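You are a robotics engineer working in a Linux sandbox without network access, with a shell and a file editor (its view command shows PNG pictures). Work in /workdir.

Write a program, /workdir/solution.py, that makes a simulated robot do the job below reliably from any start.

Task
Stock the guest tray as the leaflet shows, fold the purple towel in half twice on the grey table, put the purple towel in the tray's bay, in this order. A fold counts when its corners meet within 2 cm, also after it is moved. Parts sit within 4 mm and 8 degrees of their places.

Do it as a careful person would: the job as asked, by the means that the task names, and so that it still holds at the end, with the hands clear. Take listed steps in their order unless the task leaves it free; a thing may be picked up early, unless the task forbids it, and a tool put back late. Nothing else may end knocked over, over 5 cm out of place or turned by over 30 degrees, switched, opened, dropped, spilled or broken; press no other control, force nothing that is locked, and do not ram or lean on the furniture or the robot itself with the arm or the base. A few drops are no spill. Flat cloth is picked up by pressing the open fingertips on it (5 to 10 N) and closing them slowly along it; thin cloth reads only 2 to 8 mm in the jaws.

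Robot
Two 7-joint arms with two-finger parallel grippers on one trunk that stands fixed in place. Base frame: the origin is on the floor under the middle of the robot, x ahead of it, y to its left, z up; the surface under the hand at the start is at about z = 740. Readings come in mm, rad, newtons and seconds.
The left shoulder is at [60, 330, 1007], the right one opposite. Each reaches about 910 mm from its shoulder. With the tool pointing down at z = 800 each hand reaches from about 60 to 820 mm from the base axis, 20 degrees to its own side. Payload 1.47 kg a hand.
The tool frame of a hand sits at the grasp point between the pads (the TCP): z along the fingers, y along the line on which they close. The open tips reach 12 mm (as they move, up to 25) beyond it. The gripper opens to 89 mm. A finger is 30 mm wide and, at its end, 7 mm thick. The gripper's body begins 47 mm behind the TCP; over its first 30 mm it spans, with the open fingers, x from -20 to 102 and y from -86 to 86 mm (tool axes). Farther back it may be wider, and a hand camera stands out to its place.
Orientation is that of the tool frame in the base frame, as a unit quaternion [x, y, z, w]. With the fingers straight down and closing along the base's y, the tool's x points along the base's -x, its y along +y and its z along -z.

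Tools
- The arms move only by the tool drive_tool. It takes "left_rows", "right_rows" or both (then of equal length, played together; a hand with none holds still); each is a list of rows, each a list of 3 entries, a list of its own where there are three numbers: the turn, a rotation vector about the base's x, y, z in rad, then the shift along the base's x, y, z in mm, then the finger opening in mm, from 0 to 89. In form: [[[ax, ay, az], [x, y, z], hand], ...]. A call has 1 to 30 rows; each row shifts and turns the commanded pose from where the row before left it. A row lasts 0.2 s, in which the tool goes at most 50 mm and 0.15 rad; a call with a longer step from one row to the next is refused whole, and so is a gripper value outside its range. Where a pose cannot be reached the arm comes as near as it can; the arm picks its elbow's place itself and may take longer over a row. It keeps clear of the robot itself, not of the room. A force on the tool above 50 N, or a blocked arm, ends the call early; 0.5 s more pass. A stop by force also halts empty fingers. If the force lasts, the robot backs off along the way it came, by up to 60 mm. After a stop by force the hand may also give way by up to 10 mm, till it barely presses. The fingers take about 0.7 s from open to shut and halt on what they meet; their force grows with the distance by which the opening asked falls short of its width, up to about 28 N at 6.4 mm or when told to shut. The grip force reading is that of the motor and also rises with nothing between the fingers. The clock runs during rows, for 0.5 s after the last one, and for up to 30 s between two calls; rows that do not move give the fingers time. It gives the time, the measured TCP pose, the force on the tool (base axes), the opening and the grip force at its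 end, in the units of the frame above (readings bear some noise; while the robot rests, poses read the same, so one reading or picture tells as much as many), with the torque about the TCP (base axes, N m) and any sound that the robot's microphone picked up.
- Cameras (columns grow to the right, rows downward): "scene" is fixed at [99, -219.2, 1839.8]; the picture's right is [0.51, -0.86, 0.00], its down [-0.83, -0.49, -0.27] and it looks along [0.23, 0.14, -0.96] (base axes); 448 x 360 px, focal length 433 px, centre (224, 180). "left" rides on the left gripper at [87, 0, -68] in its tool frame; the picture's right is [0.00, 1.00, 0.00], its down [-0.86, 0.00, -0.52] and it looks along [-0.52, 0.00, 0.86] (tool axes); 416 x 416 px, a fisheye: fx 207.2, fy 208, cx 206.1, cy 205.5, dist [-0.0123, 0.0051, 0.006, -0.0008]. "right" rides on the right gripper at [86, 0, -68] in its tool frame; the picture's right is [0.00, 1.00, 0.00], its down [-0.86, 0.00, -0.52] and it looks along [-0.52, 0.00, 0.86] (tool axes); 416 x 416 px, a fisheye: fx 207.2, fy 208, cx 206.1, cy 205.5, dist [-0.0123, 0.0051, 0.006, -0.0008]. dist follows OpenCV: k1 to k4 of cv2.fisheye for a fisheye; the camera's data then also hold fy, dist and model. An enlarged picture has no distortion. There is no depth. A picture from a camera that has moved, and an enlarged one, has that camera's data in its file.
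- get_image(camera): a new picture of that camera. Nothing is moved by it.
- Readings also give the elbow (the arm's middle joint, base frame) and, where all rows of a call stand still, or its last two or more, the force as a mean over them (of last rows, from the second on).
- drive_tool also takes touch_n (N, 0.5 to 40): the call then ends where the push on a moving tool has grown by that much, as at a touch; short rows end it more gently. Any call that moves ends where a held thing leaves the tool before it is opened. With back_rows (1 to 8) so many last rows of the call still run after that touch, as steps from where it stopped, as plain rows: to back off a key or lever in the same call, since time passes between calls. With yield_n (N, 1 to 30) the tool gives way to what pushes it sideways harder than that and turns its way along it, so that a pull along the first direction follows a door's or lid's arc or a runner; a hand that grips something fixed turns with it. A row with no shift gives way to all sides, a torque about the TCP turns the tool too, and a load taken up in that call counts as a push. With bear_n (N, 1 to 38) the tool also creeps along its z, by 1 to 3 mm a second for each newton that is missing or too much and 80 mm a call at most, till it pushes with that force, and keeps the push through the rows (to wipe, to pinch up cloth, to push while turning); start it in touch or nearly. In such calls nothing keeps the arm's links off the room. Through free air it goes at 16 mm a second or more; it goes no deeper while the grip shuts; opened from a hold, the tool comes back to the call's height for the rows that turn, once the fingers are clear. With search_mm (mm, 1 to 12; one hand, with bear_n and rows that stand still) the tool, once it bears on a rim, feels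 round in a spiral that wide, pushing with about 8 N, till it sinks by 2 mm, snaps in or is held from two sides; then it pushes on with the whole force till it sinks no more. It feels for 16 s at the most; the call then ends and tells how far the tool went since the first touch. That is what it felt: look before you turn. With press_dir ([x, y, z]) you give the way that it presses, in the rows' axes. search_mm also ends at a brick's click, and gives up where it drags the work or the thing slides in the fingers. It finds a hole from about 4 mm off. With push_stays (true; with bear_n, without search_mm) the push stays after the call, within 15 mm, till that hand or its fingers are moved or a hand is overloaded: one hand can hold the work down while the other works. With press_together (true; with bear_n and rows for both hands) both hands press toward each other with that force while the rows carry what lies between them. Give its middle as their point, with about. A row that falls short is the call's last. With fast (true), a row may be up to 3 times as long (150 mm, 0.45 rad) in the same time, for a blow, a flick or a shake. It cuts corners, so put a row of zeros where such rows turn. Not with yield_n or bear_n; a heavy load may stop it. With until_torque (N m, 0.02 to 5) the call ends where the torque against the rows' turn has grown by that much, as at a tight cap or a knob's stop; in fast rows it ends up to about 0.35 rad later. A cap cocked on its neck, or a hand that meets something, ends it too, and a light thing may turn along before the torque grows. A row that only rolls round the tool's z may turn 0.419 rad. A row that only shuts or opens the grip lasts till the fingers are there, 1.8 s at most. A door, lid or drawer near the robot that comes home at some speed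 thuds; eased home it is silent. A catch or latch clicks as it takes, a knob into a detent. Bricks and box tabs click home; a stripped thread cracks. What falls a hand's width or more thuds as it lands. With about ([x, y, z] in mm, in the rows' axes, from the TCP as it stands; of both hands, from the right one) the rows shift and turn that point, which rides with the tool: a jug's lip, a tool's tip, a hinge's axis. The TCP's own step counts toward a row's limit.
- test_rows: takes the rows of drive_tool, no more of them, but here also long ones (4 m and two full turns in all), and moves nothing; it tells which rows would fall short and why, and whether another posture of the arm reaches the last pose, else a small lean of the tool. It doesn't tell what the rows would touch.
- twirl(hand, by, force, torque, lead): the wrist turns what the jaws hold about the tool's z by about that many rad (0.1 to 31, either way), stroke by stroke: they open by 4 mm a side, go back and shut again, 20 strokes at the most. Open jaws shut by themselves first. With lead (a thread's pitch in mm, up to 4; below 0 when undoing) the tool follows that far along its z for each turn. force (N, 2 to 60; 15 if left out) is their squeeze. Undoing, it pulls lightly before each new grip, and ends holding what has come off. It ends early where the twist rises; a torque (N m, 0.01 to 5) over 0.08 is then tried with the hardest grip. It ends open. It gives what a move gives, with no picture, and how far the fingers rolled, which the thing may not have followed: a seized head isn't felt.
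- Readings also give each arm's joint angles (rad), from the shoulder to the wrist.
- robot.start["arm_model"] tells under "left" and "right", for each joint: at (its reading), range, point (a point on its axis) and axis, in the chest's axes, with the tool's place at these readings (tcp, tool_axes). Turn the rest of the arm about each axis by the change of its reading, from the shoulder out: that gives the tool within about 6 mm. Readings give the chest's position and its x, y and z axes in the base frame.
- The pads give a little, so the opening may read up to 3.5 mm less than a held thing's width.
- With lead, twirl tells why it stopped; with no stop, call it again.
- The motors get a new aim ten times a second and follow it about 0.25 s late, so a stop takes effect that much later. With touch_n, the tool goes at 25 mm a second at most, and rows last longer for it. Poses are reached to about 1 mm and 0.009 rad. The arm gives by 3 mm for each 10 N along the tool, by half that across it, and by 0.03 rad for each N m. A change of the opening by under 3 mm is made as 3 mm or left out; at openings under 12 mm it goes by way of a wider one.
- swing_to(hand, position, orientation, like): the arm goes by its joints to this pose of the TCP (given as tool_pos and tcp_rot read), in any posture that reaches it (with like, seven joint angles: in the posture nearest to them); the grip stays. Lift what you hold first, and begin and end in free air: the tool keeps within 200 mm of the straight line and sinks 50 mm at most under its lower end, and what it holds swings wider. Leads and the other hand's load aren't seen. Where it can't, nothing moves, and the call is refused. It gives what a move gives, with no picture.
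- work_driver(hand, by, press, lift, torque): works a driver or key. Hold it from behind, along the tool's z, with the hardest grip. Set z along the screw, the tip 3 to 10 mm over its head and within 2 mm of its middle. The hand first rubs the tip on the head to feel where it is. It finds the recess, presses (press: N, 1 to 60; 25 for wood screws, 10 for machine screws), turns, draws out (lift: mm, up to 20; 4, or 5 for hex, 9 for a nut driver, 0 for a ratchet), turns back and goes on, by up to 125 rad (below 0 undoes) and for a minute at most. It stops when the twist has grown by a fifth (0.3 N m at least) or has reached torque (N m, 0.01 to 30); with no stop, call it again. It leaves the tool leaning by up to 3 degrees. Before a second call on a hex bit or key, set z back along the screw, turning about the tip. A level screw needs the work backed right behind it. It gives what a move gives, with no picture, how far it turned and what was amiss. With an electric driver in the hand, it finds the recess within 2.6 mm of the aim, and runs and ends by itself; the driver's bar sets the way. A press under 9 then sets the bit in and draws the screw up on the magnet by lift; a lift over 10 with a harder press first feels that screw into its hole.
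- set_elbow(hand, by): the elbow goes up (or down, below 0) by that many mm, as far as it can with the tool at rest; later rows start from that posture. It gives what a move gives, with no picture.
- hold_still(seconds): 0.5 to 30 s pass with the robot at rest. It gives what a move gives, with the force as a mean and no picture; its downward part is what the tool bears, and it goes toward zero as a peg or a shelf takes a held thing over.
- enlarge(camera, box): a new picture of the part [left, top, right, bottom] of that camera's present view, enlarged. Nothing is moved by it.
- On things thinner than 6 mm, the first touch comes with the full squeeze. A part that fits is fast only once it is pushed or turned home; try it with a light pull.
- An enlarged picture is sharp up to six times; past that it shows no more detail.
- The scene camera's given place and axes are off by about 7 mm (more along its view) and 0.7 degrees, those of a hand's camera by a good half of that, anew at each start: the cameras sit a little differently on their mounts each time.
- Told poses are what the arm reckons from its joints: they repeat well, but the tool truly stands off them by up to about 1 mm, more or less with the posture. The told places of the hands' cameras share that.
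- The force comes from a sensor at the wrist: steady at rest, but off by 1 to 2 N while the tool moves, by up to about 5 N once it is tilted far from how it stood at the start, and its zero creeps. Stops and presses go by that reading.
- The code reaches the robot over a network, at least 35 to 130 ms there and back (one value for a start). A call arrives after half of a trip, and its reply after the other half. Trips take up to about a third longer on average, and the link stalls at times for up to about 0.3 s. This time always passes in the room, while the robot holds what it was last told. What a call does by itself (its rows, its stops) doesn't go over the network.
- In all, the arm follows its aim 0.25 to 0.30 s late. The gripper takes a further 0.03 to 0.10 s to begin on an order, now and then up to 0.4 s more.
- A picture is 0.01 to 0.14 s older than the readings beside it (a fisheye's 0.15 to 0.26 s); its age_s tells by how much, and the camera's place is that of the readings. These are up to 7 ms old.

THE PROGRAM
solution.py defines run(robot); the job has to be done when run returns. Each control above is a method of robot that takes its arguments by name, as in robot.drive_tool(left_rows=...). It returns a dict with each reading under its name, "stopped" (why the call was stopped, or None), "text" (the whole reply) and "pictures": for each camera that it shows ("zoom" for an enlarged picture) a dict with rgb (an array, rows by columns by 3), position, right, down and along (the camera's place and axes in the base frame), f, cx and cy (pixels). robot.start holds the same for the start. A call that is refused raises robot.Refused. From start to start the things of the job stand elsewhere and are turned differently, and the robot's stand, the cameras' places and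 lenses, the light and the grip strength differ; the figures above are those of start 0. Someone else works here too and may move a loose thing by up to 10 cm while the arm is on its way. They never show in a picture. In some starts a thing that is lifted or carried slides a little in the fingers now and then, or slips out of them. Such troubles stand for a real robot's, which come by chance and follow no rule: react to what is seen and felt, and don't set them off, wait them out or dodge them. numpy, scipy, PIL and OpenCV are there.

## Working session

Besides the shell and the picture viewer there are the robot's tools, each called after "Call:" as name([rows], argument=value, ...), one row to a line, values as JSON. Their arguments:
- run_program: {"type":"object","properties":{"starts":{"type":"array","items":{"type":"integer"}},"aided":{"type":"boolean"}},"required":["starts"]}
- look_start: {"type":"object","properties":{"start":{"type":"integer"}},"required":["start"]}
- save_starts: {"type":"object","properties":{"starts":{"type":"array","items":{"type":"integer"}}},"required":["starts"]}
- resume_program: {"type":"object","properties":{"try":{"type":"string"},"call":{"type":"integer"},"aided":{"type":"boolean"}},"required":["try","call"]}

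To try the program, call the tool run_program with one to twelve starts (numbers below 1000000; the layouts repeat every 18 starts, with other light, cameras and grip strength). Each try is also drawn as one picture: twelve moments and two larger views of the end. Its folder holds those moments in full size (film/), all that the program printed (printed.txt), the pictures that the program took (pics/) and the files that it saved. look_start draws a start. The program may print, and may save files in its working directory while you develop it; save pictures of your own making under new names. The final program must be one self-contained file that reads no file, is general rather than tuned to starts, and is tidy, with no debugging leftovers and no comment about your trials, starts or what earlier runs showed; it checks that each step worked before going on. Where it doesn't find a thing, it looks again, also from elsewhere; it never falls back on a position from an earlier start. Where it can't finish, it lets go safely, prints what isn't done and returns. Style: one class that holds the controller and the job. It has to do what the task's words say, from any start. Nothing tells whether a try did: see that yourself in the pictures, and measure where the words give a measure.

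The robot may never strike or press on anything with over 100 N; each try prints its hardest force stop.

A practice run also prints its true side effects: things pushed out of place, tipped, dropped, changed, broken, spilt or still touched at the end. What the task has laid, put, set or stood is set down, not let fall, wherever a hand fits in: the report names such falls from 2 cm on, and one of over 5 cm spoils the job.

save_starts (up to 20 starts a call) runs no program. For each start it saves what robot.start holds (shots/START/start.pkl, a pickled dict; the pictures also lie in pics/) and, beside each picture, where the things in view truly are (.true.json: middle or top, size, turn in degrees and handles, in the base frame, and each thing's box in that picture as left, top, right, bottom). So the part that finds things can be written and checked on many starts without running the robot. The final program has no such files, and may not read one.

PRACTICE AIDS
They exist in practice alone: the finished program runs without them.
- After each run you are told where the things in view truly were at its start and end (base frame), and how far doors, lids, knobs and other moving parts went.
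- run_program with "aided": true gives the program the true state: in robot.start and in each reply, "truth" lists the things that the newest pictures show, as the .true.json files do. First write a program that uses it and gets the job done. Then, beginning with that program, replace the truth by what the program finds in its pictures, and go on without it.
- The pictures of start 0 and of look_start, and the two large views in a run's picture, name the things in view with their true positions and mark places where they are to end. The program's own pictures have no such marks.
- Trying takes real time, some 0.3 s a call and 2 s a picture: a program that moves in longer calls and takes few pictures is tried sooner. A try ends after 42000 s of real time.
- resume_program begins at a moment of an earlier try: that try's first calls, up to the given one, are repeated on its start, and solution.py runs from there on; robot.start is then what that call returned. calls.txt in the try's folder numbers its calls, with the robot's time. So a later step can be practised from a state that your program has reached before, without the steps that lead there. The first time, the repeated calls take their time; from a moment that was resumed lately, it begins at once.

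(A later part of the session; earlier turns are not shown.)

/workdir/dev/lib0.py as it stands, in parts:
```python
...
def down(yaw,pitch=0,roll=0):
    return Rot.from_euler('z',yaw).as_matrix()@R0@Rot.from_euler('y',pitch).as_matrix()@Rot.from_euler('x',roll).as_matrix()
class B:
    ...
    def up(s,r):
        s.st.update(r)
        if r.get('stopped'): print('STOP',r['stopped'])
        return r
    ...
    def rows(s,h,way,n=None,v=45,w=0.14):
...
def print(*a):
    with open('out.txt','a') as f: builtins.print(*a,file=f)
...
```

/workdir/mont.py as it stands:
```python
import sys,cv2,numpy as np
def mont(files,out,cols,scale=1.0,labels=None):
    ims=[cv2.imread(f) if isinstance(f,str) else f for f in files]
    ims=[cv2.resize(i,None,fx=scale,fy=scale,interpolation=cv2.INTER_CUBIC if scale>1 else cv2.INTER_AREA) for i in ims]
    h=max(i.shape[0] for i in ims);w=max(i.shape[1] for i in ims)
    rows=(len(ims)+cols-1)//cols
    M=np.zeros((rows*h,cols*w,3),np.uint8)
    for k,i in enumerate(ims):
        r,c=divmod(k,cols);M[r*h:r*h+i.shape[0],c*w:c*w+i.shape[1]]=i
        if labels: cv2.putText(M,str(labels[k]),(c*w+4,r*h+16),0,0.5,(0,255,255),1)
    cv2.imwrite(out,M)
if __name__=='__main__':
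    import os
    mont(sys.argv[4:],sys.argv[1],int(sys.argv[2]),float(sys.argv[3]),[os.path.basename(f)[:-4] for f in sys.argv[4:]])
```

Call:
run_program(starts=[17,35,53,71,89,107,125,143,161,179,197], aided=true)

```text
start 17: the program ran to its end; ended at 93 s after 51 calls; force stops 0; side effects: none; picture: runs/010_start17/film.png
truly, at the start (base frame, mm): bamboo guest tray middle [460.0, -461.0, 752.0], turned 6.0 degrees; white soap dish middle [328.0, 403.0, 758.0], turned 161.0 degrees; bamboo soap rack middle [476.0, 386.0, 753.0], turned 23.0 degrees; orange guest soap middle [392.0, 319.0, 762.0], turned 168.0 degrees; blue tooth mug middle [471.0, 238.0, 790.0], turned -79.0 degrees; green guest bottle middle [473.0, 168.0, 790.0], turned -174.0 degrees; pink guest bottle middle [319.0, 116.0, 754.0], turned 102.0 degrees; yellow guest bottle middle [413.0, 167.0, 790.0], turned 47.0 degrees; purple towel middle [490.0, -85.0, 743.0], its own corners [[314.0, 37.0, 743.0], [318.0, -211.0, 743.0], [660.0, -202.0, 744.0], [661.0, 38.0, 748.0]], 100% lying open; grey table top [695.0, -70.0, 740.0], turned -90.0 degrees; tray's bay top [406.0, -466.0, 747.0], turned 6.0 degrees; toiletries board middle [416.0, 288.0, 744.0], turned -79.0 degrees; guest tray leaflet middle [760.0, -120.0, 873.0], turned -90.0 degrees
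truly, at the end (base frame, mm): bamboo guest tray middle [460.0, -461.0, 752.0], turned 6.0 degrees; white soap dish middle [328.0, 403.0, 758.0], turned 161.0 degrees; bamboo soap rack middle [476.0, 386.0, 753.0], turned 23.0 degrees; orange guest soap middle [392.0, 319.0, 762.0], turned 168.0 degrees; blue tooth mug middle [471.0, 238.0, 790.0], turned -79.0 degrees; green guest bottle middle [473.0, 168.0, 790.0], turned -174.0 degrees; pink guest bottle middle [319.0, 116.0, 754.0], turned 102.0 degrees; yellow guest bottle middle [413.0, 167.0, 790.0], turned 47.0 degrees; purple towel middle [414.0, -441.0, 767.0], its own corners [[371.0, -506.0, 758.0], [319.0, -423.0, 752.0], [345.0, -448.0, 750.0], [374.0, -520.0, 764.0]], 24% lying open; grey table top [695.0, -70.0, 740.0], turned -90.0 degrees; tray's bay top [406.0, -466.0, 747.0], turned 6.0 degrees; toiletries board middle [416.0, 288.0, 744.0], turned -79.0 degrees; guest tray leaflet middle [760.0, -120.0, 873.0], turned -90.0 degrees

start 35: the program ran to its end; ended at 114 s after 41 calls; force stops 0; side effects: none; picture: runs/010_start35/film.png
truly, at the start (base frame, mm): bamboo guest tray middle [460.0, -461.0, 752.0], turned 6.0 degrees; white soap dish middle [328.0, 403.0, 758.0], turned 161.0 degrees; bamboo soap rack middle [476.0, 386.0, 753.0], turned 23.0 degrees; orange guest soap middle [392.0, 319.0, 762.0], turned 168.0 degrees; blue tooth mug middle [471.0, 238.0, 790.0], turned -79.0 degrees; green guest bottle middle [473.0, 168.0, 790.0], turned -174.0 degrees; pink guest bottle middle [319.0, 116.0, 754.0], turned 102.0 degrees; yellow guest bottle middle [413.0, 167.0, 790.0], turned 47.0 degrees; purple towel middle [490.0, -85.0, 743.0], its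 own corners [[314.0, 37.0, 743.0], [318.0, -211.0, 743.0], [660.0, -202.0, 744.0], [661.0, 38.0, 748.0]], 100% lying open; grey table top [695.0, -70.0, 740.0], turned -90.0 degrees; tray's bay top [406.0, -466.0, 747.0], turned 6.0 degrees; toiletries board middle [416.0, 288.0, 744.0], turned -79.0 degrees; guest tray leaflet middle [760.0, -120.0, 873.0], turned -90.0 degrees
truly, at the end (base frame, mm): bamboo guest tray middle [460.0, -461.0, 752.0], turned 6.0 degrees; white soap dish middle [328.0, 403.0, 758.0], turned 161.0 degrees; bamboo soap rack middle [476.0, 386.0, 753.0], turned 23.0 degrees; orange guest soap middle [392.0, 319.0, 762.0], turned 168.0 degrees; blue tooth mug middle [471.0, 238.0, 790.0], turned -79.0 degrees; green guest bottle middle [473.0, 168.0, 790.0], turned -174.0 degrees; pink guest bottle middle [319.0, 116.0, 754.0], turned 102.0 degrees; yellow guest bottle middle [413.0, 167.0, 790.0], turned 47.0 degrees; purple towel middle [419.0, -455.0, 767.0], its own corners [[360.0, -521.0, 750.0], [323.0, -461.0, 750.0], [339.0, -487.0, 750.0], [344.0, -535.0, 760.0]], 28% lying open; grey table top [695.0, -70.0, 740.0], turned -90.0 degrees; tray's bay top [406.0, -466.0, 747.0], turned 6.0 degrees; toiletries board middle [416.0, 288.0, 744.0], turned -79.0 degrees

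start 53: the program ran to its end; ended at 84 s after 41 calls; force stops 0; side effects: none; picture: runs/010_start53/film.png
truly, at the start (base frame, mm): bamboo guest tray middle [460.0, -461.0, 752.0], turned 6.0 degrees; white soap dish middle [328.0, 403.0, 758.0], turned 161.0 degrees; bamboo soap rack middle [476.0, 386.0, 753.0], turned 23.0 degrees; orange guest soap middle [392.0, 319.0, 762.0], turned 168.0 degrees; blue tooth mug middle [471.0, 238.0, 790.0], turned -79.0 degrees; green guest bottle middle [473.0, 168.0, 790.0], turned -174.0 degrees; pink guest bottle middle [319.0, 116.0, 754.0], turned 102.0 degrees; yellow guest bottle middle [413.0, 167.0, 790.0], turned 47.0 degrees; purple towel middle [490.0, -85.0, 743.0], its own corners [[314.0, 37.0, 743.0], [318.0, -211.0, 743.0], [660.0, -202.0, 744.0], [661.0, 38.0, 748.0]], 100% lying open; grey table top [695.0, -70.0, 740.0], turned -90.0 degrees; tray's bay top [406.0, -466.0, 747.0], turned 6.0 degrees; toiletries board middle [416.0, 288.0, 744.0], turned -79.0 degrees
truly, at the end (base frame, mm): bamboo guest tray middle [460.0, -461.0, 752.0], turned 6.0 degrees; white soap dish middle [328.0, 403.0, 758.0], turned 161.0 degrees; bamboo soap rack middle [476.0, 386.0, 753.0], turned 23.0 degrees; orange guest soap middle [392.0, 319.0, 762.0], turned 168.0 degrees; blue tooth mug middle [471.0, 238.0, 790.0], turned -79.0 degrees; green guest bottle middle [473.0, 168.0, 790.0], turned -174.0 degrees; pink guest bottle middle [319.0, 116.0, 754.0], turned 102.0 degrees; yellow guest bottle middle [413.0, 167.0, 790.0], turned 47.0 degrees; purple towel middle [391.0, -478.0, 769.0], its own corners [[456.0, -453.0, 750.0], [418.0, -399.0, 756.0], [440.0, -438.0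, 750.0], [464.0, -447.0, 751.0]], 21% lying open; grey table top [695.0, -70.0, 740.0], turned -90.0 degrees; tray's bay top [406.0, -466.0, 747.0], turned 6.0 degrees; toiletries board middle [416.0, 288.0, 744.0], turned -79.0 degrees

start 71: the program ran to its end; ended at 83 s after 41 calls; force stops 0; side effects: none; picture: runs/010_start71/film.png
truly, at the start (base frame, mm): bamboo guest tray middle [460.0, -461.0, 752.0], turned 6.0 degrees; white soap dish middle [328.0, 403.0, 758.0], turned 161.0 degrees; bamboo soap rack middle [476.0, 386.0, 753.0], turned 23.0 degrees; orange guest soap middle [392.0, 319.0, 762.0], turned 168.0 degrees; blue tooth mug middle [471.0, 238.0, 790.0], turned -79.0 degrees; green guest bottle middle [473.0, 168.0, 790.0], turned -174.0 degrees; pink guest bottle middle [319.0, 116.0, 754.0], turned 102.0 degrees; yellow guest bottle middle [413.0, 167.0, 790.0], turned 47.0 degrees; purple towel middle [490.0, -85.0, 743.0], its own corners [[314.0, 37.0, 743.0], [318.0, -211.0, 743.0], [660.0, -202.0, 744.0], [661.0, 38.0, 748.0]], 100% lying open; grey table top [695.0, -70.0, 740.0], turned -90.0 degrees; tray's bay top [406.0, -466.0, 747.0], turned 6.0 degrees; toiletries board middle [416.0, 288.0, 744.0], turned -79.0 degrees; guest tray leaflet middle [760.0, -120.0, 873.0], turned -90.0 degrees
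truly, at the end (base frame, mm): bamboo guest tray middle [460.0, -461.0, 752.0], turned 6.0 degrees; white soap dish middle [328.0, 403.0, 758.0], turned 161.0 degrees; bamboo soap rack middle [476.0, 386.0, 753.0], turned 23.0 degrees; orange guest soap middle [392.0, 319.0, 762.0], turned 168.0 degrees; blue tooth mug middle [471.0, 238.0, 790.0], turned -79.0 degrees; green guest bottle middle [473.0, 168.0, 790.0], turned -174.0 degrees; pink guest bottle middle [319.0, 116.0, 754.0], turned 102.0 degrees; yellow guest bottle middle [413.0, 167.0, 790.0], turned 47.0 degrees; purple towel middle [395.0, -439.0, 770.0], its own corners [[463.0, -429.0, 760.0], [427.0, -396.0, 769.0], [440.0, -407.0, 764.0], [473.0, -418.0, 760.0]], 20% lying open; grey table top [695.0, -70.0, 740.0], turned -90.0 degrees; tray's bay top [406.0, -466.0, 747.0], turned 6.0 degrees; toiletries board middle [416.0, 288.0, 744.0], turned -79.0 degrees

start 89: the program ran to its end; ended at 77 s after 41 calls; force stops 0; side effects: none; picture: runs/010_start89/film.png
truly, at the start (base frame, mm): bamboo guest tray middle [461.0, -461.0, 752.0], turned 6.0 degrees; white soap dish middle [327.0, 403.0, 758.0], turned 161.0 degrees; bamboo soap rack middle [476.0, 386.0, 753.0], turned 23.0 degrees; orange guest soap middle [392.0, 319.0, 762.0], turned 168.0 degrees; blue tooth mug middle [471.0, 238.0, 790.0], turned -79.0 degrees; green guest bottle middle [473.0, 168.0, 790.0], turned -174.0 degrees; pink guest bottle middle [319.0, 117.0, 754.0], turned 102.0 degrees; yellow guest bottle middle [413.0, 167.0, 790.0], turned 47.0 degrees; purple towel middle [490.0, -85.0, 743.0], its own corners [[314.0, 37.0, 743.0], [319.0, -211.0, 743.0], [660.0, -202.0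, 744.0], [661.0, 38.0, 748.0]], 100% lying open; grey table top [695.0, -70.0, 740.0], turned -90.0 degrees; tray's bay top [406.0, -466.0, 747.0], turned 6.0 degrees; toiletries board middle [416.0, 288.0, 744.0], turned -79.0 degrees; guest tray leaflet middle [760.0, -120.0, 873.0], turned -90.0 degrees
truly, at the end (base frame, mm): bamboo guest tray middle [461.0, -461.0, 752.0], turned 6.0 degrees; white soap dish middle [327.0, 403.0, 758.0], turned 161.0 degrees; bamboo soap rack middle [476.0, 386.0, 753.0], turned 23.0 degrees; orange guest soap middle [392.0, 319.0, 762.0], turned 168.0 degrees; blue tooth mug middle [471.0, 238.0, 790.0], turned -79.0 degrees; green guest bottle middle [473.0, 168.0, 790.0], turned -174.0 degrees; pink guest bottle middle [319.0, 117.0, 754.0], turned 102.0 degrees; yellow guest bottle middle [413.0, 167.0, 790.0], turned 47.0 degrees; purple towel middle [447.0, -467.0, 769.0], its own corners [[358.0, -529.0, 750.0], [391.0, -540.0, 763.0], [392.0, -522.0, 756.0], [415.0, -519.0, 755.0]], 25% lying open; grey table top [695.0, -70.0, 740.0], turned -90.0 degrees; tray's bay top [406.0, -466.0, 747.0], turned 6.0 degrees; toiletries board middle [416.0, 288.0, 744.0], turned -79.0 degrees

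start 107: the program ran to its end; ended at 85 s after 41 calls; force stops 0; side effects: none; picture: runs/010_start107/film.png
truly, at the start (base frame, mm): bamboo guest tray middle [461.0, -461.0, 752.0], turned 6.0 degrees; white soap dish middle [327.0, 403.0, 758.0], turned 161.0 degrees; bamboo soap rack middle [476.0, 386.0, 753.0], turned 23.0 degrees; orange guest soap middle [392.0, 319.0, 762.0], turned 168.0 degrees; blue tooth mug middle [471.0, 238.0, 790.0], turned -79.0 degrees; green guest bottle middle [473.0, 168.0, 790.0], turned -174.0 degrees; pink guest bottle middle [319.0, 117.0, 754.0], turned 102.0 degrees; yellow guest bottle middle [413.0, 167.0, 790.0], turned 47.0 degrees; purple towel middle [490.0, -85.0, 743.0], its own corners [[314.0, 37.0, 743.0], [319.0, -211.0, 743.0], [660.0, -202.0, 744.0], [661.0, 38.0, 748.0]], 100% lying open; grey table top [695.0, -70.0, 740.0], turned -90.0 degrees; tray's bay top [406.0, -466.0, 747.0], turned 6.0 degrees; toiletries board middle [416.0, 288.0, 744.0], turned -79.0 degrees; guest tray leaflet middle [760.0, -120.0, 873.0], turned -90.0 degrees
truly, at the end (base frame, mm): bamboo guest tray middle [461.0, -461.0, 752.0], turned 6.0 degrees; white soap dish middle [327.0, 403.0, 758.0], turned 161.0 degrees; bamboo soap rack middle [476.0, 386.0, 753.0], turned 23.0 degrees; orange guest soap middle [392.0, 319.0, 762.0], turned 168.0 degrees; blue tooth mug middle [471.0, 238.0, 790.0], turned -79.0 degrees; green guest bottle middle [473.0, 168.0, 790.0], turned -174.0 degrees; pink guest bottle middle [319.0, 117.0, 754.0], turned 102.0 degrees; yellow guest bottle middle [413.0, 167.0, 790.0], turned 47.0 degrees; purple towel middle [410.0, -451.0, 764.0], its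 own corners [[389.0, -554.0, 750.0], [322.0, -447.0, 750.0], [343.0, -477.0, 750.0], [373.0, -547.0, 750.0]], 26% lying open; grey table top [695.0, -70.0, 740.0], turned -90.0 degrees; tray's bay top [406.0, -466.0, 747.0], turned 6.0 degrees; toiletries board middle [416.0, 288.0, 744.0], turned -79.0 degrees

start 125: the program ran to its end; ended at 76 s after 41 calls; force stops 0; side effects: none; picture: runs/010_start125/film.png
truly, at the start (base frame, mm): bamboo guest tray middle [460.0, -461.0, 752.0], turned 6.0 degrees; white soap dish middle [328.0, 403.0, 758.0], turned 161.0 degrees; bamboo soap rack middle [476.0, 386.0, 753.0], turned 23.0 degrees; orange guest soap middle [392.0, 319.0, 762.0], turned 168.0 degrees; blue tooth mug middle [471.0, 238.0, 790.0], turned -79.0 degrees; green guest bottle middle [473.0, 168.0, 790.0], turned -174.0 degrees; pink guest bottle middle [319.0, 116.0, 754.0], turned 102.0 degrees; yellow guest bottle middle [413.0, 167.0, 790.0], turned 47.0 degrees; purple towel middle [490.0, -85.0, 743.0], its own corners [[314.0, 37.0, 743.0], [318.0, -211.0, 743.0], [660.0, -202.0, 744.0], [661.0, 38.0, 748.0]], 100% lying open; grey table top [695.0, -70.0, 740.0], turned -90.0 degrees; tray's bay top [406.0, -466.0, 747.0], turned 6.0 degrees; toiletries board middle [416.0, 288.0, 744.0], turned -79.0 degrees; guest tray leaflet middle [760.0, -120.0, 873.0], turned -90.0 degrees
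truly, at the end (base frame, mm): bamboo guest tray middle [460.0, -461.0, 752.0], turned 6.0 degrees; white soap dish middle [328.0, 403.0, 758.0], turned 161.0 degrees; bamboo soap rack middle [476.0, 386.0, 753.0], turned 23.0 degrees; orange guest soap middle [392.0, 319.0, 762.0], turned 168.0 degrees; blue tooth mug middle [471.0, 238.0, 790.0], turned -79.0 degrees; green guest bottle middle [473.0, 168.0, 790.0], turned -174.0 degrees; pink guest bottle middle [319.0, 116.0, 754.0], turned 102.0 degrees; yellow guest bottle middle [413.0, 167.0, 790.0], turned 47.0 degrees; purple towel middle [434.0, -475.0, 771.0], its own corners [[433.0, -552.0, 750.0], [422.0, -557.0, 790.0], [403.0, -548.0, 778.0], [410.0, -544.0, 750.0]], 19% lying open; grey table top [695.0, -70.0, 740.0], turned -90.0 degrees; tray's bay top [406.0, -466.0, 747.0], turned 6.0 degrees; toiletries board middle [416.0, 288.0, 744.0], turned -79.0 degrees

start 143: the program ran to its end; ended at 84 s after 41 calls; force stops 0; side effects: none; picture: runs/010_start143/film.png
truly, at the start (base frame, mm): bamboo guest tray middle [460.0, -461.0, 752.0], turned 6.0 degrees; white soap dish middle [328.0, 403.0, 758.0], turned 161.0 degrees; bamboo soap rack middle [476.0, 386.0, 753.0], turned 23.0 degrees; orange guest soap middle [392.0, 319.0, 762.0], turned 168.0 degrees; blue tooth mug middle [471.0, 238.0, 790.0], turned -79.0 degrees; green guest bottle middle [473.0, 168.0, 790.0], turned -174.0 degrees; pink guest bottle middle [319.0, 116.0, 754.0], turned 102.0 degrees; yellow guest bottle middle [413.0, 167.0, 790.0], turned 47.0 degrees; purple towel middle [490.0, -85.0, 743.0], its own corners [[314.0, 37.0, 743.0], [318.0, -211.0, 743.0], [660.0, -202.0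, 744.0], [661.0, 38.0, 748.0]], 100% lying open; grey table top [695.0, -70.0, 740.0], turned -90.0 degrees; tray's bay top [406.0, -466.0, 747.0], turned 6.0 degrees; toiletries board middle [416.0, 288.0, 744.0], turned -79.0 degrees; guest tray leaflet middle [760.0, -120.0, 873.0], turned -90.0 degrees
truly, at the end (base frame, mm): bamboo guest tray middle [460.0, -461.0, 752.0], turned 6.0 degrees; white soap dish middle [328.0, 403.0, 758.0], turned 161.0 degrees; bamboo soap rack middle [476.0, 386.0, 753.0], turned 23.0 degrees; orange guest soap middle [392.0, 319.0, 762.0], turned 168.0 degrees; blue tooth mug middle [471.0, 238.0, 790.0], turned -79.0 degrees; green guest bottle middle [473.0, 168.0, 790.0], turned -174.0 degrees; pink guest bottle middle [319.0, 116.0, 754.0], turned 102.0 degrees; yellow guest bottle middle [413.0, 167.0, 790.0], turned 47.0 degrees; purple towel middle [374.0, -349.0, 768.0], its own corners [[239.0, -345.0, 714.0], [435.0, -442.0, 765.0], [444.0, -411.0, 778.0], [455.0, -357.0, 775.0]], 36% lying open; grey table top [695.0, -70.0, 740.0], turned -90.0 degrees; tray's bay top [406.0, -466.0, 747.0], turned 6.0 degrees; toiletries board middle [416.0, 288.0, 744.0], turned -79.0 degrees

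start 161: the program ran to its end; ended at 74 s after 41 calls; force stops 0; side effects: none; picture: runs/010_start161/film.png
truly, at the start (base frame, mm): bamboo guest tray middle [460.0, -461.0, 752.0], turned 6.0 degrees; white soap dish middle [328.0, 403.0, 758.0], turned 161.0 degrees; bamboo soap rack middle [476.0, 386.0, 753.0], turned 23.0 degrees; orange guest soap middle [392.0, 319.0, 762.0], turned 168.0 degrees; blue tooth mug middle [471.0, 238.0, 790.0], turned -79.0 degrees; green guest bottle middle [473.0, 168.0, 790.0], turned -174.0 degrees; pink guest bottle middle [319.0, 116.0, 754.0], turned 102.0 degrees; yellow guest bottle middle [413.0, 167.0, 790.0], turned 47.0 degrees; purple towel middle [490.0, -85.0, 743.0], its own corners [[314.0, 37.0, 743.0], [318.0, -211.0, 743.0], [660.0, -202.0, 744.0], [661.0, 38.0, 748.0]], 100% lying open; grey table top [695.0, -70.0, 740.0], turned -90.0 degrees; tray's bay top [406.0, -466.0, 747.0], turned 6.0 degrees; toiletries board middle [416.0, 288.0, 744.0], turned -79.0 degrees; guest tray leaflet middle [760.0, -120.0, 873.0], turned -90.0 degrees
truly, at the end (base frame, mm): bamboo guest tray middle [460.0, -461.0, 752.0], turned 6.0 degrees; white soap dish middle [328.0, 403.0, 758.0], turned 161.0 degrees; bamboo soap rack middle [476.0, 386.0, 753.0], turned 23.0 degrees; orange guest soap middle [392.0, 319.0, 762.0], turned 168.0 degrees; blue tooth mug middle [471.0, 238.0, 790.0], turned -79.0 degrees; green guest bottle middle [473.0, 168.0, 790.0], turned -174.0 degrees; pink guest bottle middle [319.0, 116.0, 754.0], turned 102.0 degrees; yellow guest bottle middle [413.0, 167.0, 790.0], turned 47.0 degrees; purple towel middle [391.0, -111.0, 746.0], its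 own corners [[280.0, -13.0, 743.0], [339.0, -252.0, 743.0], [329.0, -233.0, 750.0], [292.0, -4.0, 753.0]], 52% lying open; grey table top [695.0, -70.0, 740.0], turned -90.0 degrees; tray's bay top [406.0, -466.0, 747.0], turned 6.0 degrees; toiletries board middle [416.0, 288.0, 744.0], turned -79.0 degrees; guest tray leaflet middle [760.0, -120.0, 873.0], turned -90.0 degrees

start 179: the program ran to its end; ended at 86 s after 41 calls; force stops 0; side effects: none; picture: runs/010_start179/film.png
truly, at the start (base frame, mm): bamboo guest tray middle [460.0, -461.0, 752.0], turned 6.0 degrees; white soap dish middle [328.0, 403.0, 758.0], turned 161.0 degrees; bamboo soap rack middle [476.0, 386.0, 753.0], turned 23.0 degrees; orange guest soap middle [392.0, 319.0, 762.0], turned 168.0 degrees; blue tooth mug middle [471.0, 238.0, 790.0], turned -79.0 degrees; green guest bottle middle [473.0, 168.0, 790.0], turned -174.0 degrees; pink guest bottle middle [319.0, 116.0, 754.0], turned 102.0 degrees; yellow guest bottle middle [413.0, 167.0, 790.0], turned 47.0 degrees; purple towel middle [490.0, -85.0, 743.0], its own corners [[314.0, 37.0, 743.0], [318.0, -211.0, 743.0], [660.0, -202.0, 744.0], [661.0, 38.0, 748.0]], 100% lying open; grey table top [695.0, -70.0, 740.0], turned -90.0 degrees; tray's bay top [406.0, -466.0, 747.0], turned 6.0 degrees; toiletries board middle [416.0, 288.0, 744.0], turned -79.0 degrees; guest tray leaflet middle [760.0, -120.0, 873.0], turned -90.0 degrees
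truly, at the end (base frame, mm): bamboo guest tray middle [460.0, -461.0, 752.0], turned 6.0 degrees; white soap dish middle [328.0, 403.0, 758.0], turned 161.0 degrees; bamboo soap rack middle [476.0, 386.0, 753.0], turned 23.0 degrees; orange guest soap middle [392.0, 319.0, 762.0], turned 168.0 degrees; blue tooth mug middle [471.0, 238.0, 790.0], turned -79.0 degrees; green guest bottle middle [473.0, 168.0, 790.0], turned -174.0 degrees; pink guest bottle middle [319.0, 116.0, 754.0], turned 102.0 degrees; yellow guest bottle middle [413.0, 167.0, 790.0], turned 47.0 degrees; purple towel middle [394.0, -479.0, 765.0], its own corners [[480.0, -430.0, 750.0], [367.0, -381.0, 750.0], [372.0, -399.0, 778.0], [481.0, -448.0, 757.0]], 24% lying open; grey table top [695.0, -70.0, 740.0], turned -90.0 degrees; tray's bay top [406.0, -466.0, 747.0], turned 6.0 degrees; toiletries board middle [416.0, 288.0, 744.0], turned -79.0 degrees

start 197: the program ran to its end; ended at 88 s after 41 calls; force stops 0; side effects: none; picture: runs/010_start197/film.png
truly, at the start (base frame, mm): bamboo guest tray middle [460.0, -461.0, 752.0], turned 6.0 degrees; white soap dish middle [328.0, 403.0, 758.0], turned 161.0 degrees; bamboo soap rack middle [476.0, 386.0, 753.0], turned 23.0 degrees; orange guest soap middle [392.0, 319.0, 762.0], turned 168.0 degrees; blue tooth mug middle [471.0, 238.0, 790.0], turned -79.0 degrees; green guest bottle middle [473.0, 168.0, 790.0], turned -174.0 degrees; pink guest bottle middle [319.0, 116.0, 754.0], turned 102.0 degrees; yellow guest bottle middle [413.0, 167.0, 790.0], turned 47.0 degrees; purple towel middle [490.0, -85.0, 743.0], its own corners [[314.0, 37.0, 743.0], [318.0, -211.0, 743.0], [660.0, -202.0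, 744.0], [661.0, 38.0, 748.0]], 100% lying open; grey table top [695.0, -70.0, 740.0], turned -90.0 degrees; tray's bay top [406.0, -466.0, 747.0], turned 6.0 degrees; toiletries board middle [416.0, 288.0, 744.0], turned -79.0 degrees; guest tray leaflet middle [760.0, -120.0, 873.0], turned -90.0 degrees
truly, at the end (base frame, mm): bamboo guest tray middle [460.0, -461.0, 752.0], turned 6.0 degrees; white soap dish middle [328.0, 403.0, 758.0], turned 161.0 degrees; bamboo soap rack middle [476.0, 386.0, 753.0], turned 23.0 degrees; orange guest soap middle [392.0, 319.0, 762.0], turned 168.0 degrees; blue tooth mug middle [471.0, 238.0, 790.0], turned -79.0 degrees; green guest bottle middle [473.0, 168.0, 790.0], turned -174.0 degrees; pink guest bottle middle [319.0, 116.0, 754.0], turned 102.0 degrees; yellow guest bottle middle [413.0, 167.0, 790.0], turned 47.0 degrees; purple towel middle [398.0, -437.0, 771.0], its own corners [[460.0, -411.0, 772.0], [290.0, -362.0, 774.0], [388.0, -428.0, 821.0], [468.0, -419.0, 781.0]], 26% lying open; grey table top [695.0, -70.0, 740.0], turned -90.0 degrees; tray's bay top [406.0, -466.0, 747.0], turned 6.0 degrees; toiletries board middle [416.0, 288.0, 744.0], turned -79.0 degrees
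```

```bash
cd /workdir/runs; L=$(for i in 17 35 53 71 89 107 125 143 161 179 197; do ls -d 009_start$i; done); for d in $L; do echo == $d; cut -c1-250 $d/out.txt | awk 'NR==1{print;next} /^FOLD|^BAY/{printf "%s ",$0;getline;print;next} /STOP|^t |row|lifted/{print}'; done; python3 ../mont.py ../v/a.png 10 0.42 $(for d in $L; do ls $d/p??_*; done)
```

```text
ls: cannot access '009_start17': No such file or directory
ls: cannot access '009_start35': No such file or directory
ls: cannot access '009_start53': No such file or directory
ls: cannot access '009_start71': No such file or directory
ls: cannot access '009_start89': No such file or directory
ls: cannot access '009_start107': No such file or directory
ls: cannot access '009_start125': No such file or directory
ls: cannot access '009_start143': No such file or directory
ls: cannot access '009_start161': No such file or directory
ls: cannot access '009_start179': No such file or directory
ls: cannot access '009_start197': No such file or directory
Traceback (most recent call last):
  File "/workdir/runs/../mont.py", line 14, in <module>
    mont(sys.argv[4:],sys.argv[1],int(sys.argv[2]),float(sys.argv[3]),[os.path.basename(f)[:-4] for f in sys.argv[4:]])
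    ~~~~^^^^^^^^^^^^^^^^^^^^^^^^^^^^^^^^^^^^^^^^^^^^^^^^^^^^^^^^^^^^^^^^^^^^^^^^^^^^^^^^^^^^^^^^^^^^^^^^^^^^^^^^^^^^^^^
  File "/workdir/runs/../mont.py", line 5, in mont
    h=max(i.shape[0] for i in ims);w=max(i.shape[1] for i in ims)
ValueError: max() iterable argument is empty
```

View /workdir/v/a.png

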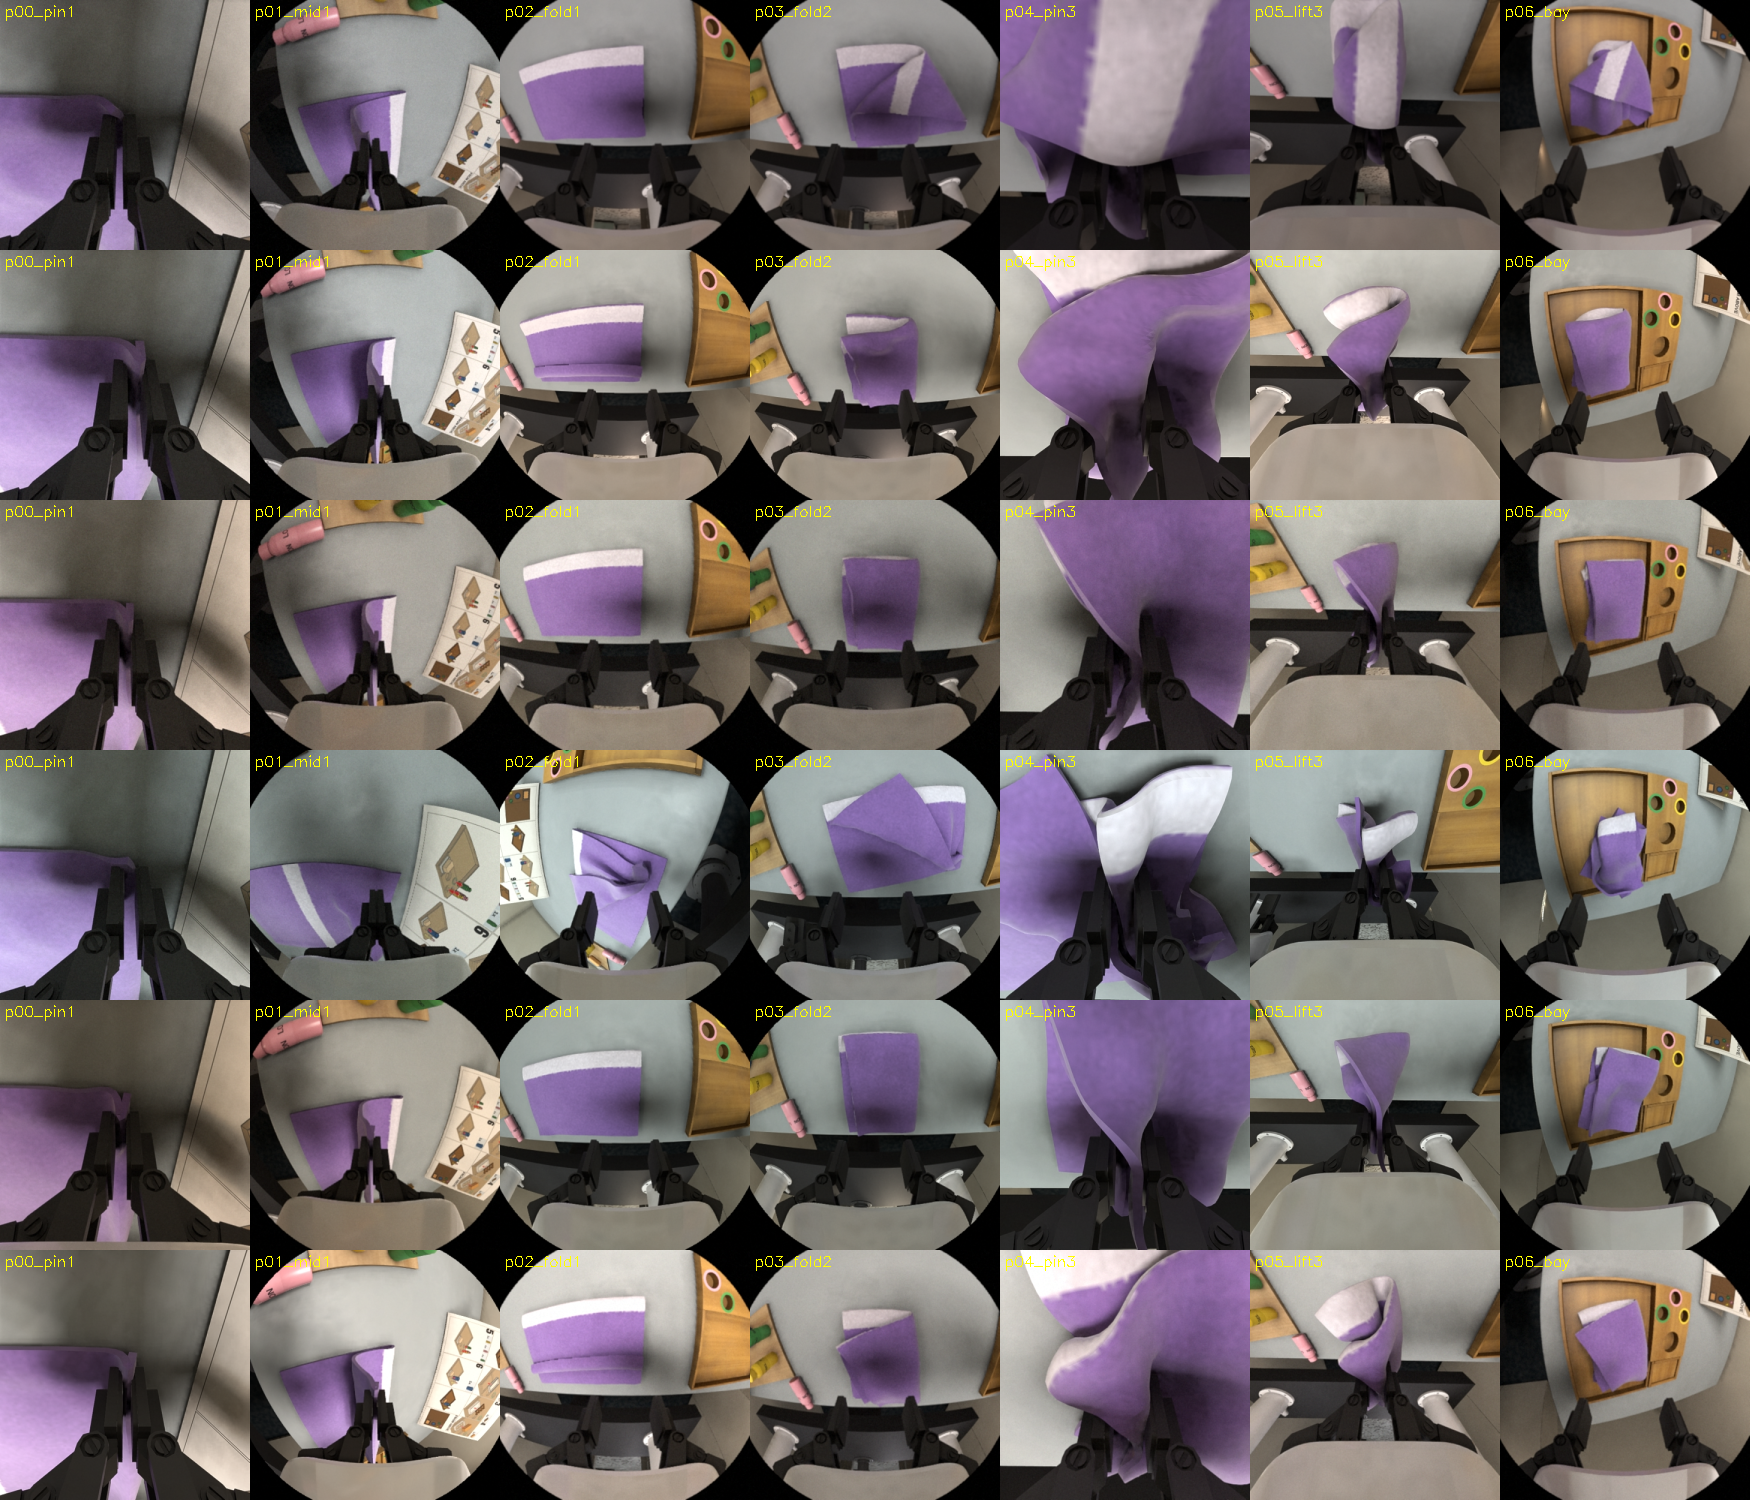

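```bash
cd /workdir/runs; L=$(for i in 17 35 53 71 89 107 125 143 161 179 197; do ls -d 010_start$i; done); for d in $L; do echo == $d; cut -c1-250 $d/out.txt | awk 'NR==1{print;next} /^FOLD|^BAY/{printf "%s ",$0;getline;print;next} /STOP|^t |row|lifted/{print}'; done; python3 ../mont.py ../v/a.png 10 0.42 $(for d in $L; do ls $d/p??_*; done)
```

```text
== 010_start17
(0.5, 80, 0, 50, 'w', 75, 86, 54, 7)
FOLD1 289,10,743 310,-236,743 311,-230,755 296,16,751 top 757.0
FOLD2 286,-3,743 332,-245,743 285,-110,777 293,4,750 top 777.0
lifted right 72.4 [374. -67. 864.] F [0.2, 0.2, 0.1] w 10.9 19.9
BAY 371,-506,758 319,-423,752 345,-448,750 374,-520,764 top 802.0
t 841
every row is in reach
every row is in reach
every row is in reach
right hand would fall short: row 1 (row 1: the arm would meet the robot's body; short by 59.0 mm and 0.07 rad; another posture of the arm reaches the last pose)
right hand would fall short: row 1 (row 1: the arm would meet the robot's body; short by 120.0 mm and 0.244 rad; another posture of the arm reaches the last pose)
right hand would fall short: row 1 (row 1: the arm would meet the robot's body; short by 143.0 mm and 0.384 rad; no clear posture reaches the last pose from here; it does with the tool turned by [0.0, -0.262, 0.0] rad about the base axes)
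== 010_start35
(0.5, 80, 40, 50, 'w', 75, 55, 54, 7)
FOLD1 297,11,743 312,-237,743 313,-229,756 304,17,751 top 756.0
STOP stopped in row 3 (right hand): the held thing left the tool; the commanded pose is now the measured one
FOLD2 295,2,743 336,-239,743 335,-233,755 301,8,751 top 756.0
lifted right 87.5 [351. -62. 859.] F [-0.2, 0.1, -0.1] w 10.4 18.3
BAY 360,-521,750 323,-461,750 339,-487,750 344,-535,760 top 808.0
t 1256
== 010_start53
(0.3, 80, 40, 50, 'l', 89, 86, 58, 7)
FOLD1 285,10,743 308,-236,743 311,-228,756 297,17,753 top 758.0
FOLD2 286,19,743 283,-15,769 289,-3,754 298,25,749 top 784.0
lifted right 71.2 [374. -42. 864.] F [-0.2, 0.1, -0.3] w 16.8 27.4
BAY 456,-453,750 418,-399,756 440,-438,750 464,-447,751 top 804.0
t 899
== 010_start71
(0.3, 60, 40, 60, 'l', 70, 55, 58, 7)
FOLD1 272,6,743 301,-239,743 313,-228,757 296,16,752 top 760.0
FOLD2 272,11,743 269,-27,768 282,-14,755 296,18,750 top 787.0
lifted right 70.8 [329. -49. 870.] F [0.5, -0.1, -0.4] w 21.2 20.2
BAY 463,-429,760 427,-396,769 440,-407,764 473,-418,760 top 811.0
t 886
== 010_start89
(0.0, 80, 45, 60, 'w', 70, 86, 15, 7)
FOLD1 258,7,743 280,-237,743 295,-227,755 284,18,752 top 760.0
FOLD2 261,33,743 256,-7,772 273,9,758 289,38,750 top 785.0
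lifted right 66.7 [350. -69. 868.] F [0.0, 0.0, -0.2] w 20.7 21.6
BAY 358,-529,750 391,-540,763 392,-522,756 415,-519,755 top 812.0
t 868
== 010_start107
(0.5, 60, 0, 70, 'w', 60, 70, 58, 10)
FOLD1 296,10,743 312,-238,743 311,-231,755 302,15,751 top 755.0
STOP stopped in row 3 (right hand): the held thing left the tool; the commanded pose is now the measured one
FOLD2 293,-4,743 348,-242,743 349,-238,754 298,2,751 top 755.0
lifted right 73.8 [364. -64. 857.] F [0.4, 0.3, -0.5] w 9.6 20.9
BAY 389,-554,750 322,-447,750 343,-477,750 373,-547,750 top 794.0
t 925
== 010_start125
(0.3, 80, 0, 40, 'w', 89, 70, 30, 7)
STOP stopped in row 8 (left hand): the arm was blocked (forearm on something outside); the commanded pose is now the measured one
FOLD1 279,8,743 307,-238,743 311,-228,754 296,18,752 top 760.0
FOLD2 275,18,743 273,-21,771 278,-11,757 294,25,751 top 787.0
lifted right 63.6 [347. -71. 868.] F [-0.2, -0.5, -0.5] w 22.7 22.7
BAY 433,-552,750 422,-557,790 403,-548,778 410,-544,750 top 812.0
t 874
== 010_start143
(0.15, 70, 45, 50, 'l', 70, 15, 58, 7)
FOLD1 284,11,743 300,-237,743 311,-225,756 306,20,752 top 760.0
FOLD2 278,15,743 277,-20,772 286,-10,757 301,22,751 top 784.0
lifted right 73.4 [295. -48. 866.] F [0.4, -0.1, -0.5] w 8.5 25.4
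BAY 239,-345,714 435,-442,765 444,-411,778 455,-357,775 top 806.0
t 848
== 010_start161
(0.4, 70, 30, 86, 'w', 80, 70, 52, 10)
FOLD1 282,6,743 309,-239,743 313,-231,756 295,14,753 top 759.0
FOLD2 280,-13,743 339,-252,743 329,-233,750 292,-4,753 top 767.0
lifted right 62.7 [352. -79. 927.] F [-0.2, -0.1, -0.4] w 0.0 23.1
BAY 280,-13,743 339,-252,743 329,-233,750 292,-4,753 top 767.0
t 584
== 010_start179
(0.4, 70, 45, 50, 'l', 89, 145, 58, 7)
FOLD1 285,8,743 309,-238,743 312,-229,756 296,16,752 top 758.0
FOLD2 282,-2,743 333,-240,743 285,-68,775 293,7,752 top 781.0
lifted right 75.0 [428. -61. 858.] F [0.0, -0.4, -0.6] w 16.0 21.5
BAY 480,-430,750 367,-381,750 372,-399,778 481,-448,757 top 797.0
t 882
== 010_start197
(0.4, 70, 45, 60, 'l', 89, 60, 70, 10)
FOLD1 284,6,743 311,-239,743 315,-233,756 295,12,753 top 758.0
FOLD2 282,-5,743 337,-243,743 296,-63,781 293,2,753 top 785.0
lifted right 76.5 [340. -56. 854.] F [9.6, 6.0, -14.3] w 11.2 24.6
BAY 460,-411,772 290,-362,774 388,-428,821 468,-419,781 top 821.0
t 949
```

View /workdir/v/a.png

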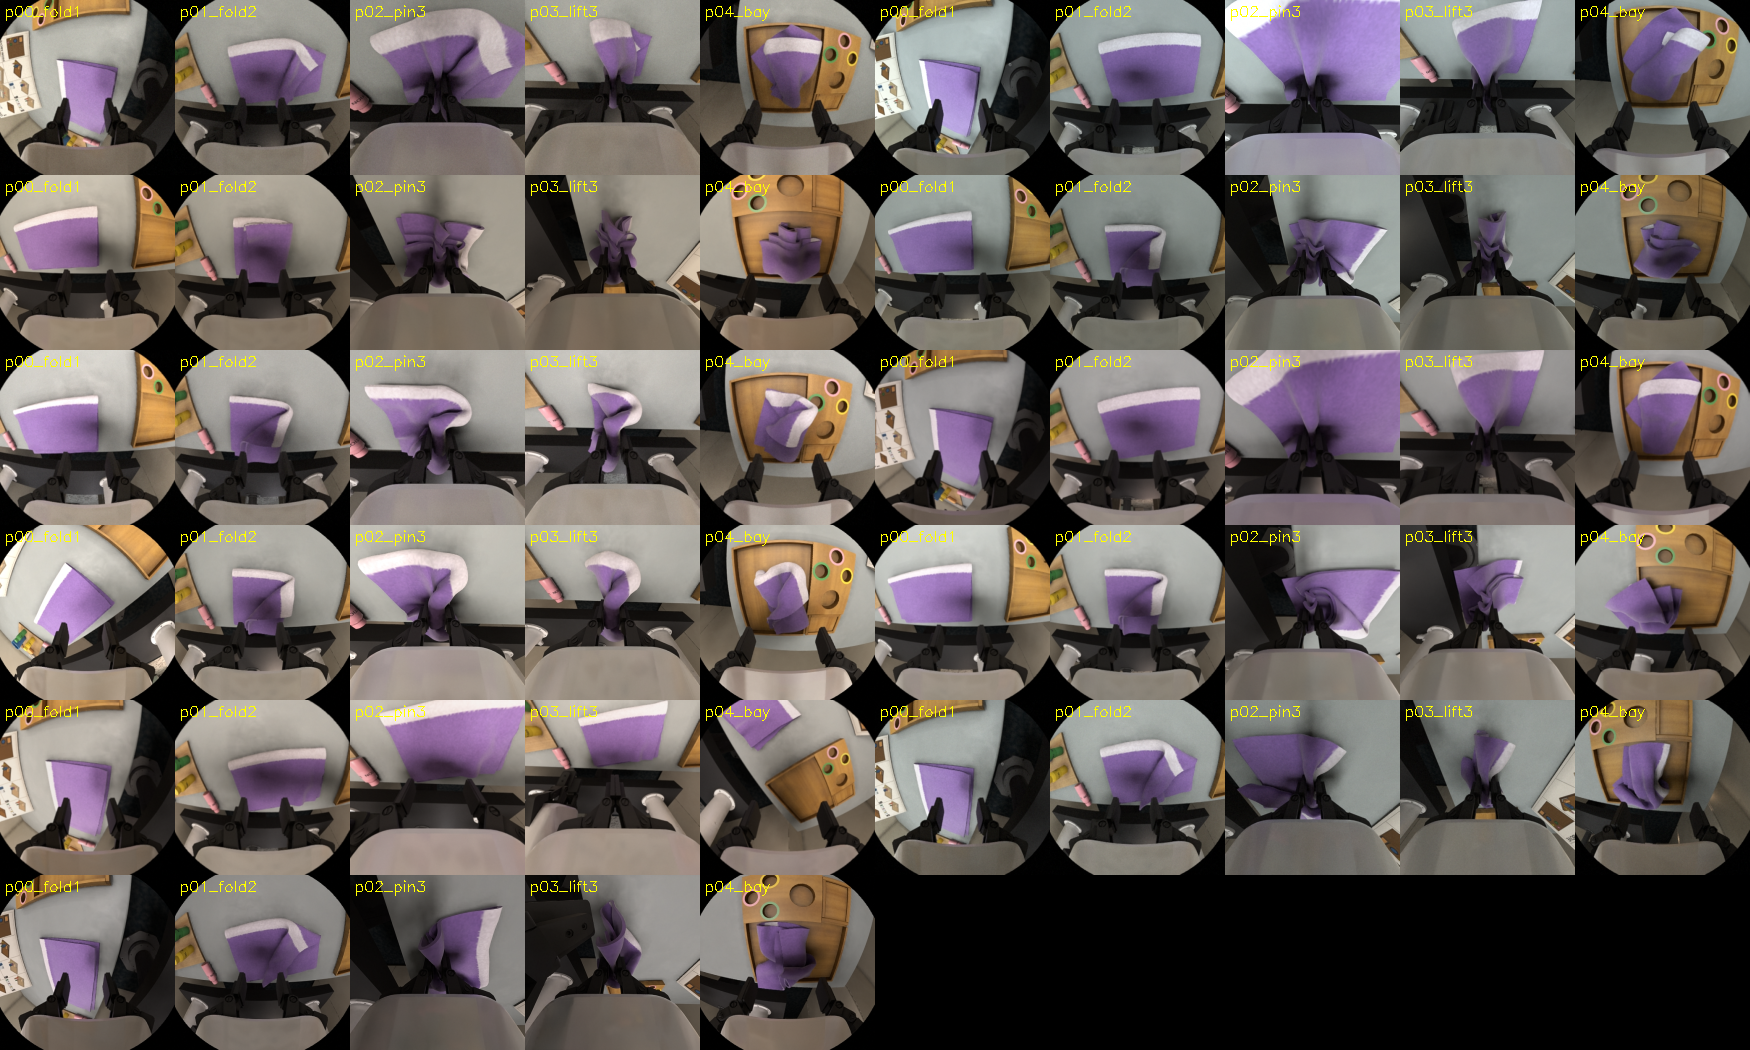

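```bash
cd /workdir; ls runs/010_start35/film; python3 mont.py v/a.png 3 0.8 $(ls runs/010_start35/film/* | sed -n '3,8p')
cd dev; cat > e7.py <<'E'
def run(robot):
    b=B(robot); h='right'
    b.up(robot.swing_to(hand='left',position=[400,420,1050],orientation=list(Rot.from_matrix(down(np.pi/2)).as_quat()),like=[0,0,0,2,0,1.3,-1.5]))
    for side,yaw,q7 in(('camR',np.pi/2,1.9),('camL',-np.pi/2,-1.2)):
        b.up(robot.swing_to(hand=h,position=[350,0,950],orientation=list(Rot.from_matrix(down(yaw)).as_quat()),like=[0.7,-0.2,0,2.0,0,1.3,q7])); print(side,b.st['right_joint angles'])
        for y in (-100,0,80):
          for az in (-30,0,30):
            o=[]
            for ln in (35,45,55,65,75):
                R=Rot.from_euler('z',np.radians(az)).as_matrix()@Rot.from_rotvec([0,-np.radians(ln),0]).as_matrix()@down(yaw)
                t=robot.test_rows(right_rows=b.rows(h,[(np.array([222,y,860])-R[:,2]*25,R,None),(np.array([222,y,750])-R[:,2]*25,R,None)],n=[1,1]))['text']
                o.append('ok ' if 'every row' in t else 'alt' if 'another posture' in t else ' - ')
                if y==0 and az==0: print('    ',t[:260])
            print(side,y,az,' '.join(o))
E
cat lib0.py e7.py > ../solution.py
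```

```text
00_0s.png
01_11s.png
02_17s.png
03_17s.png
04_30s.png
05_40s.png
06_67s.png
07_77s.png
08_86s.png
09_88s.png
10_112s.png
11_114s.png
```

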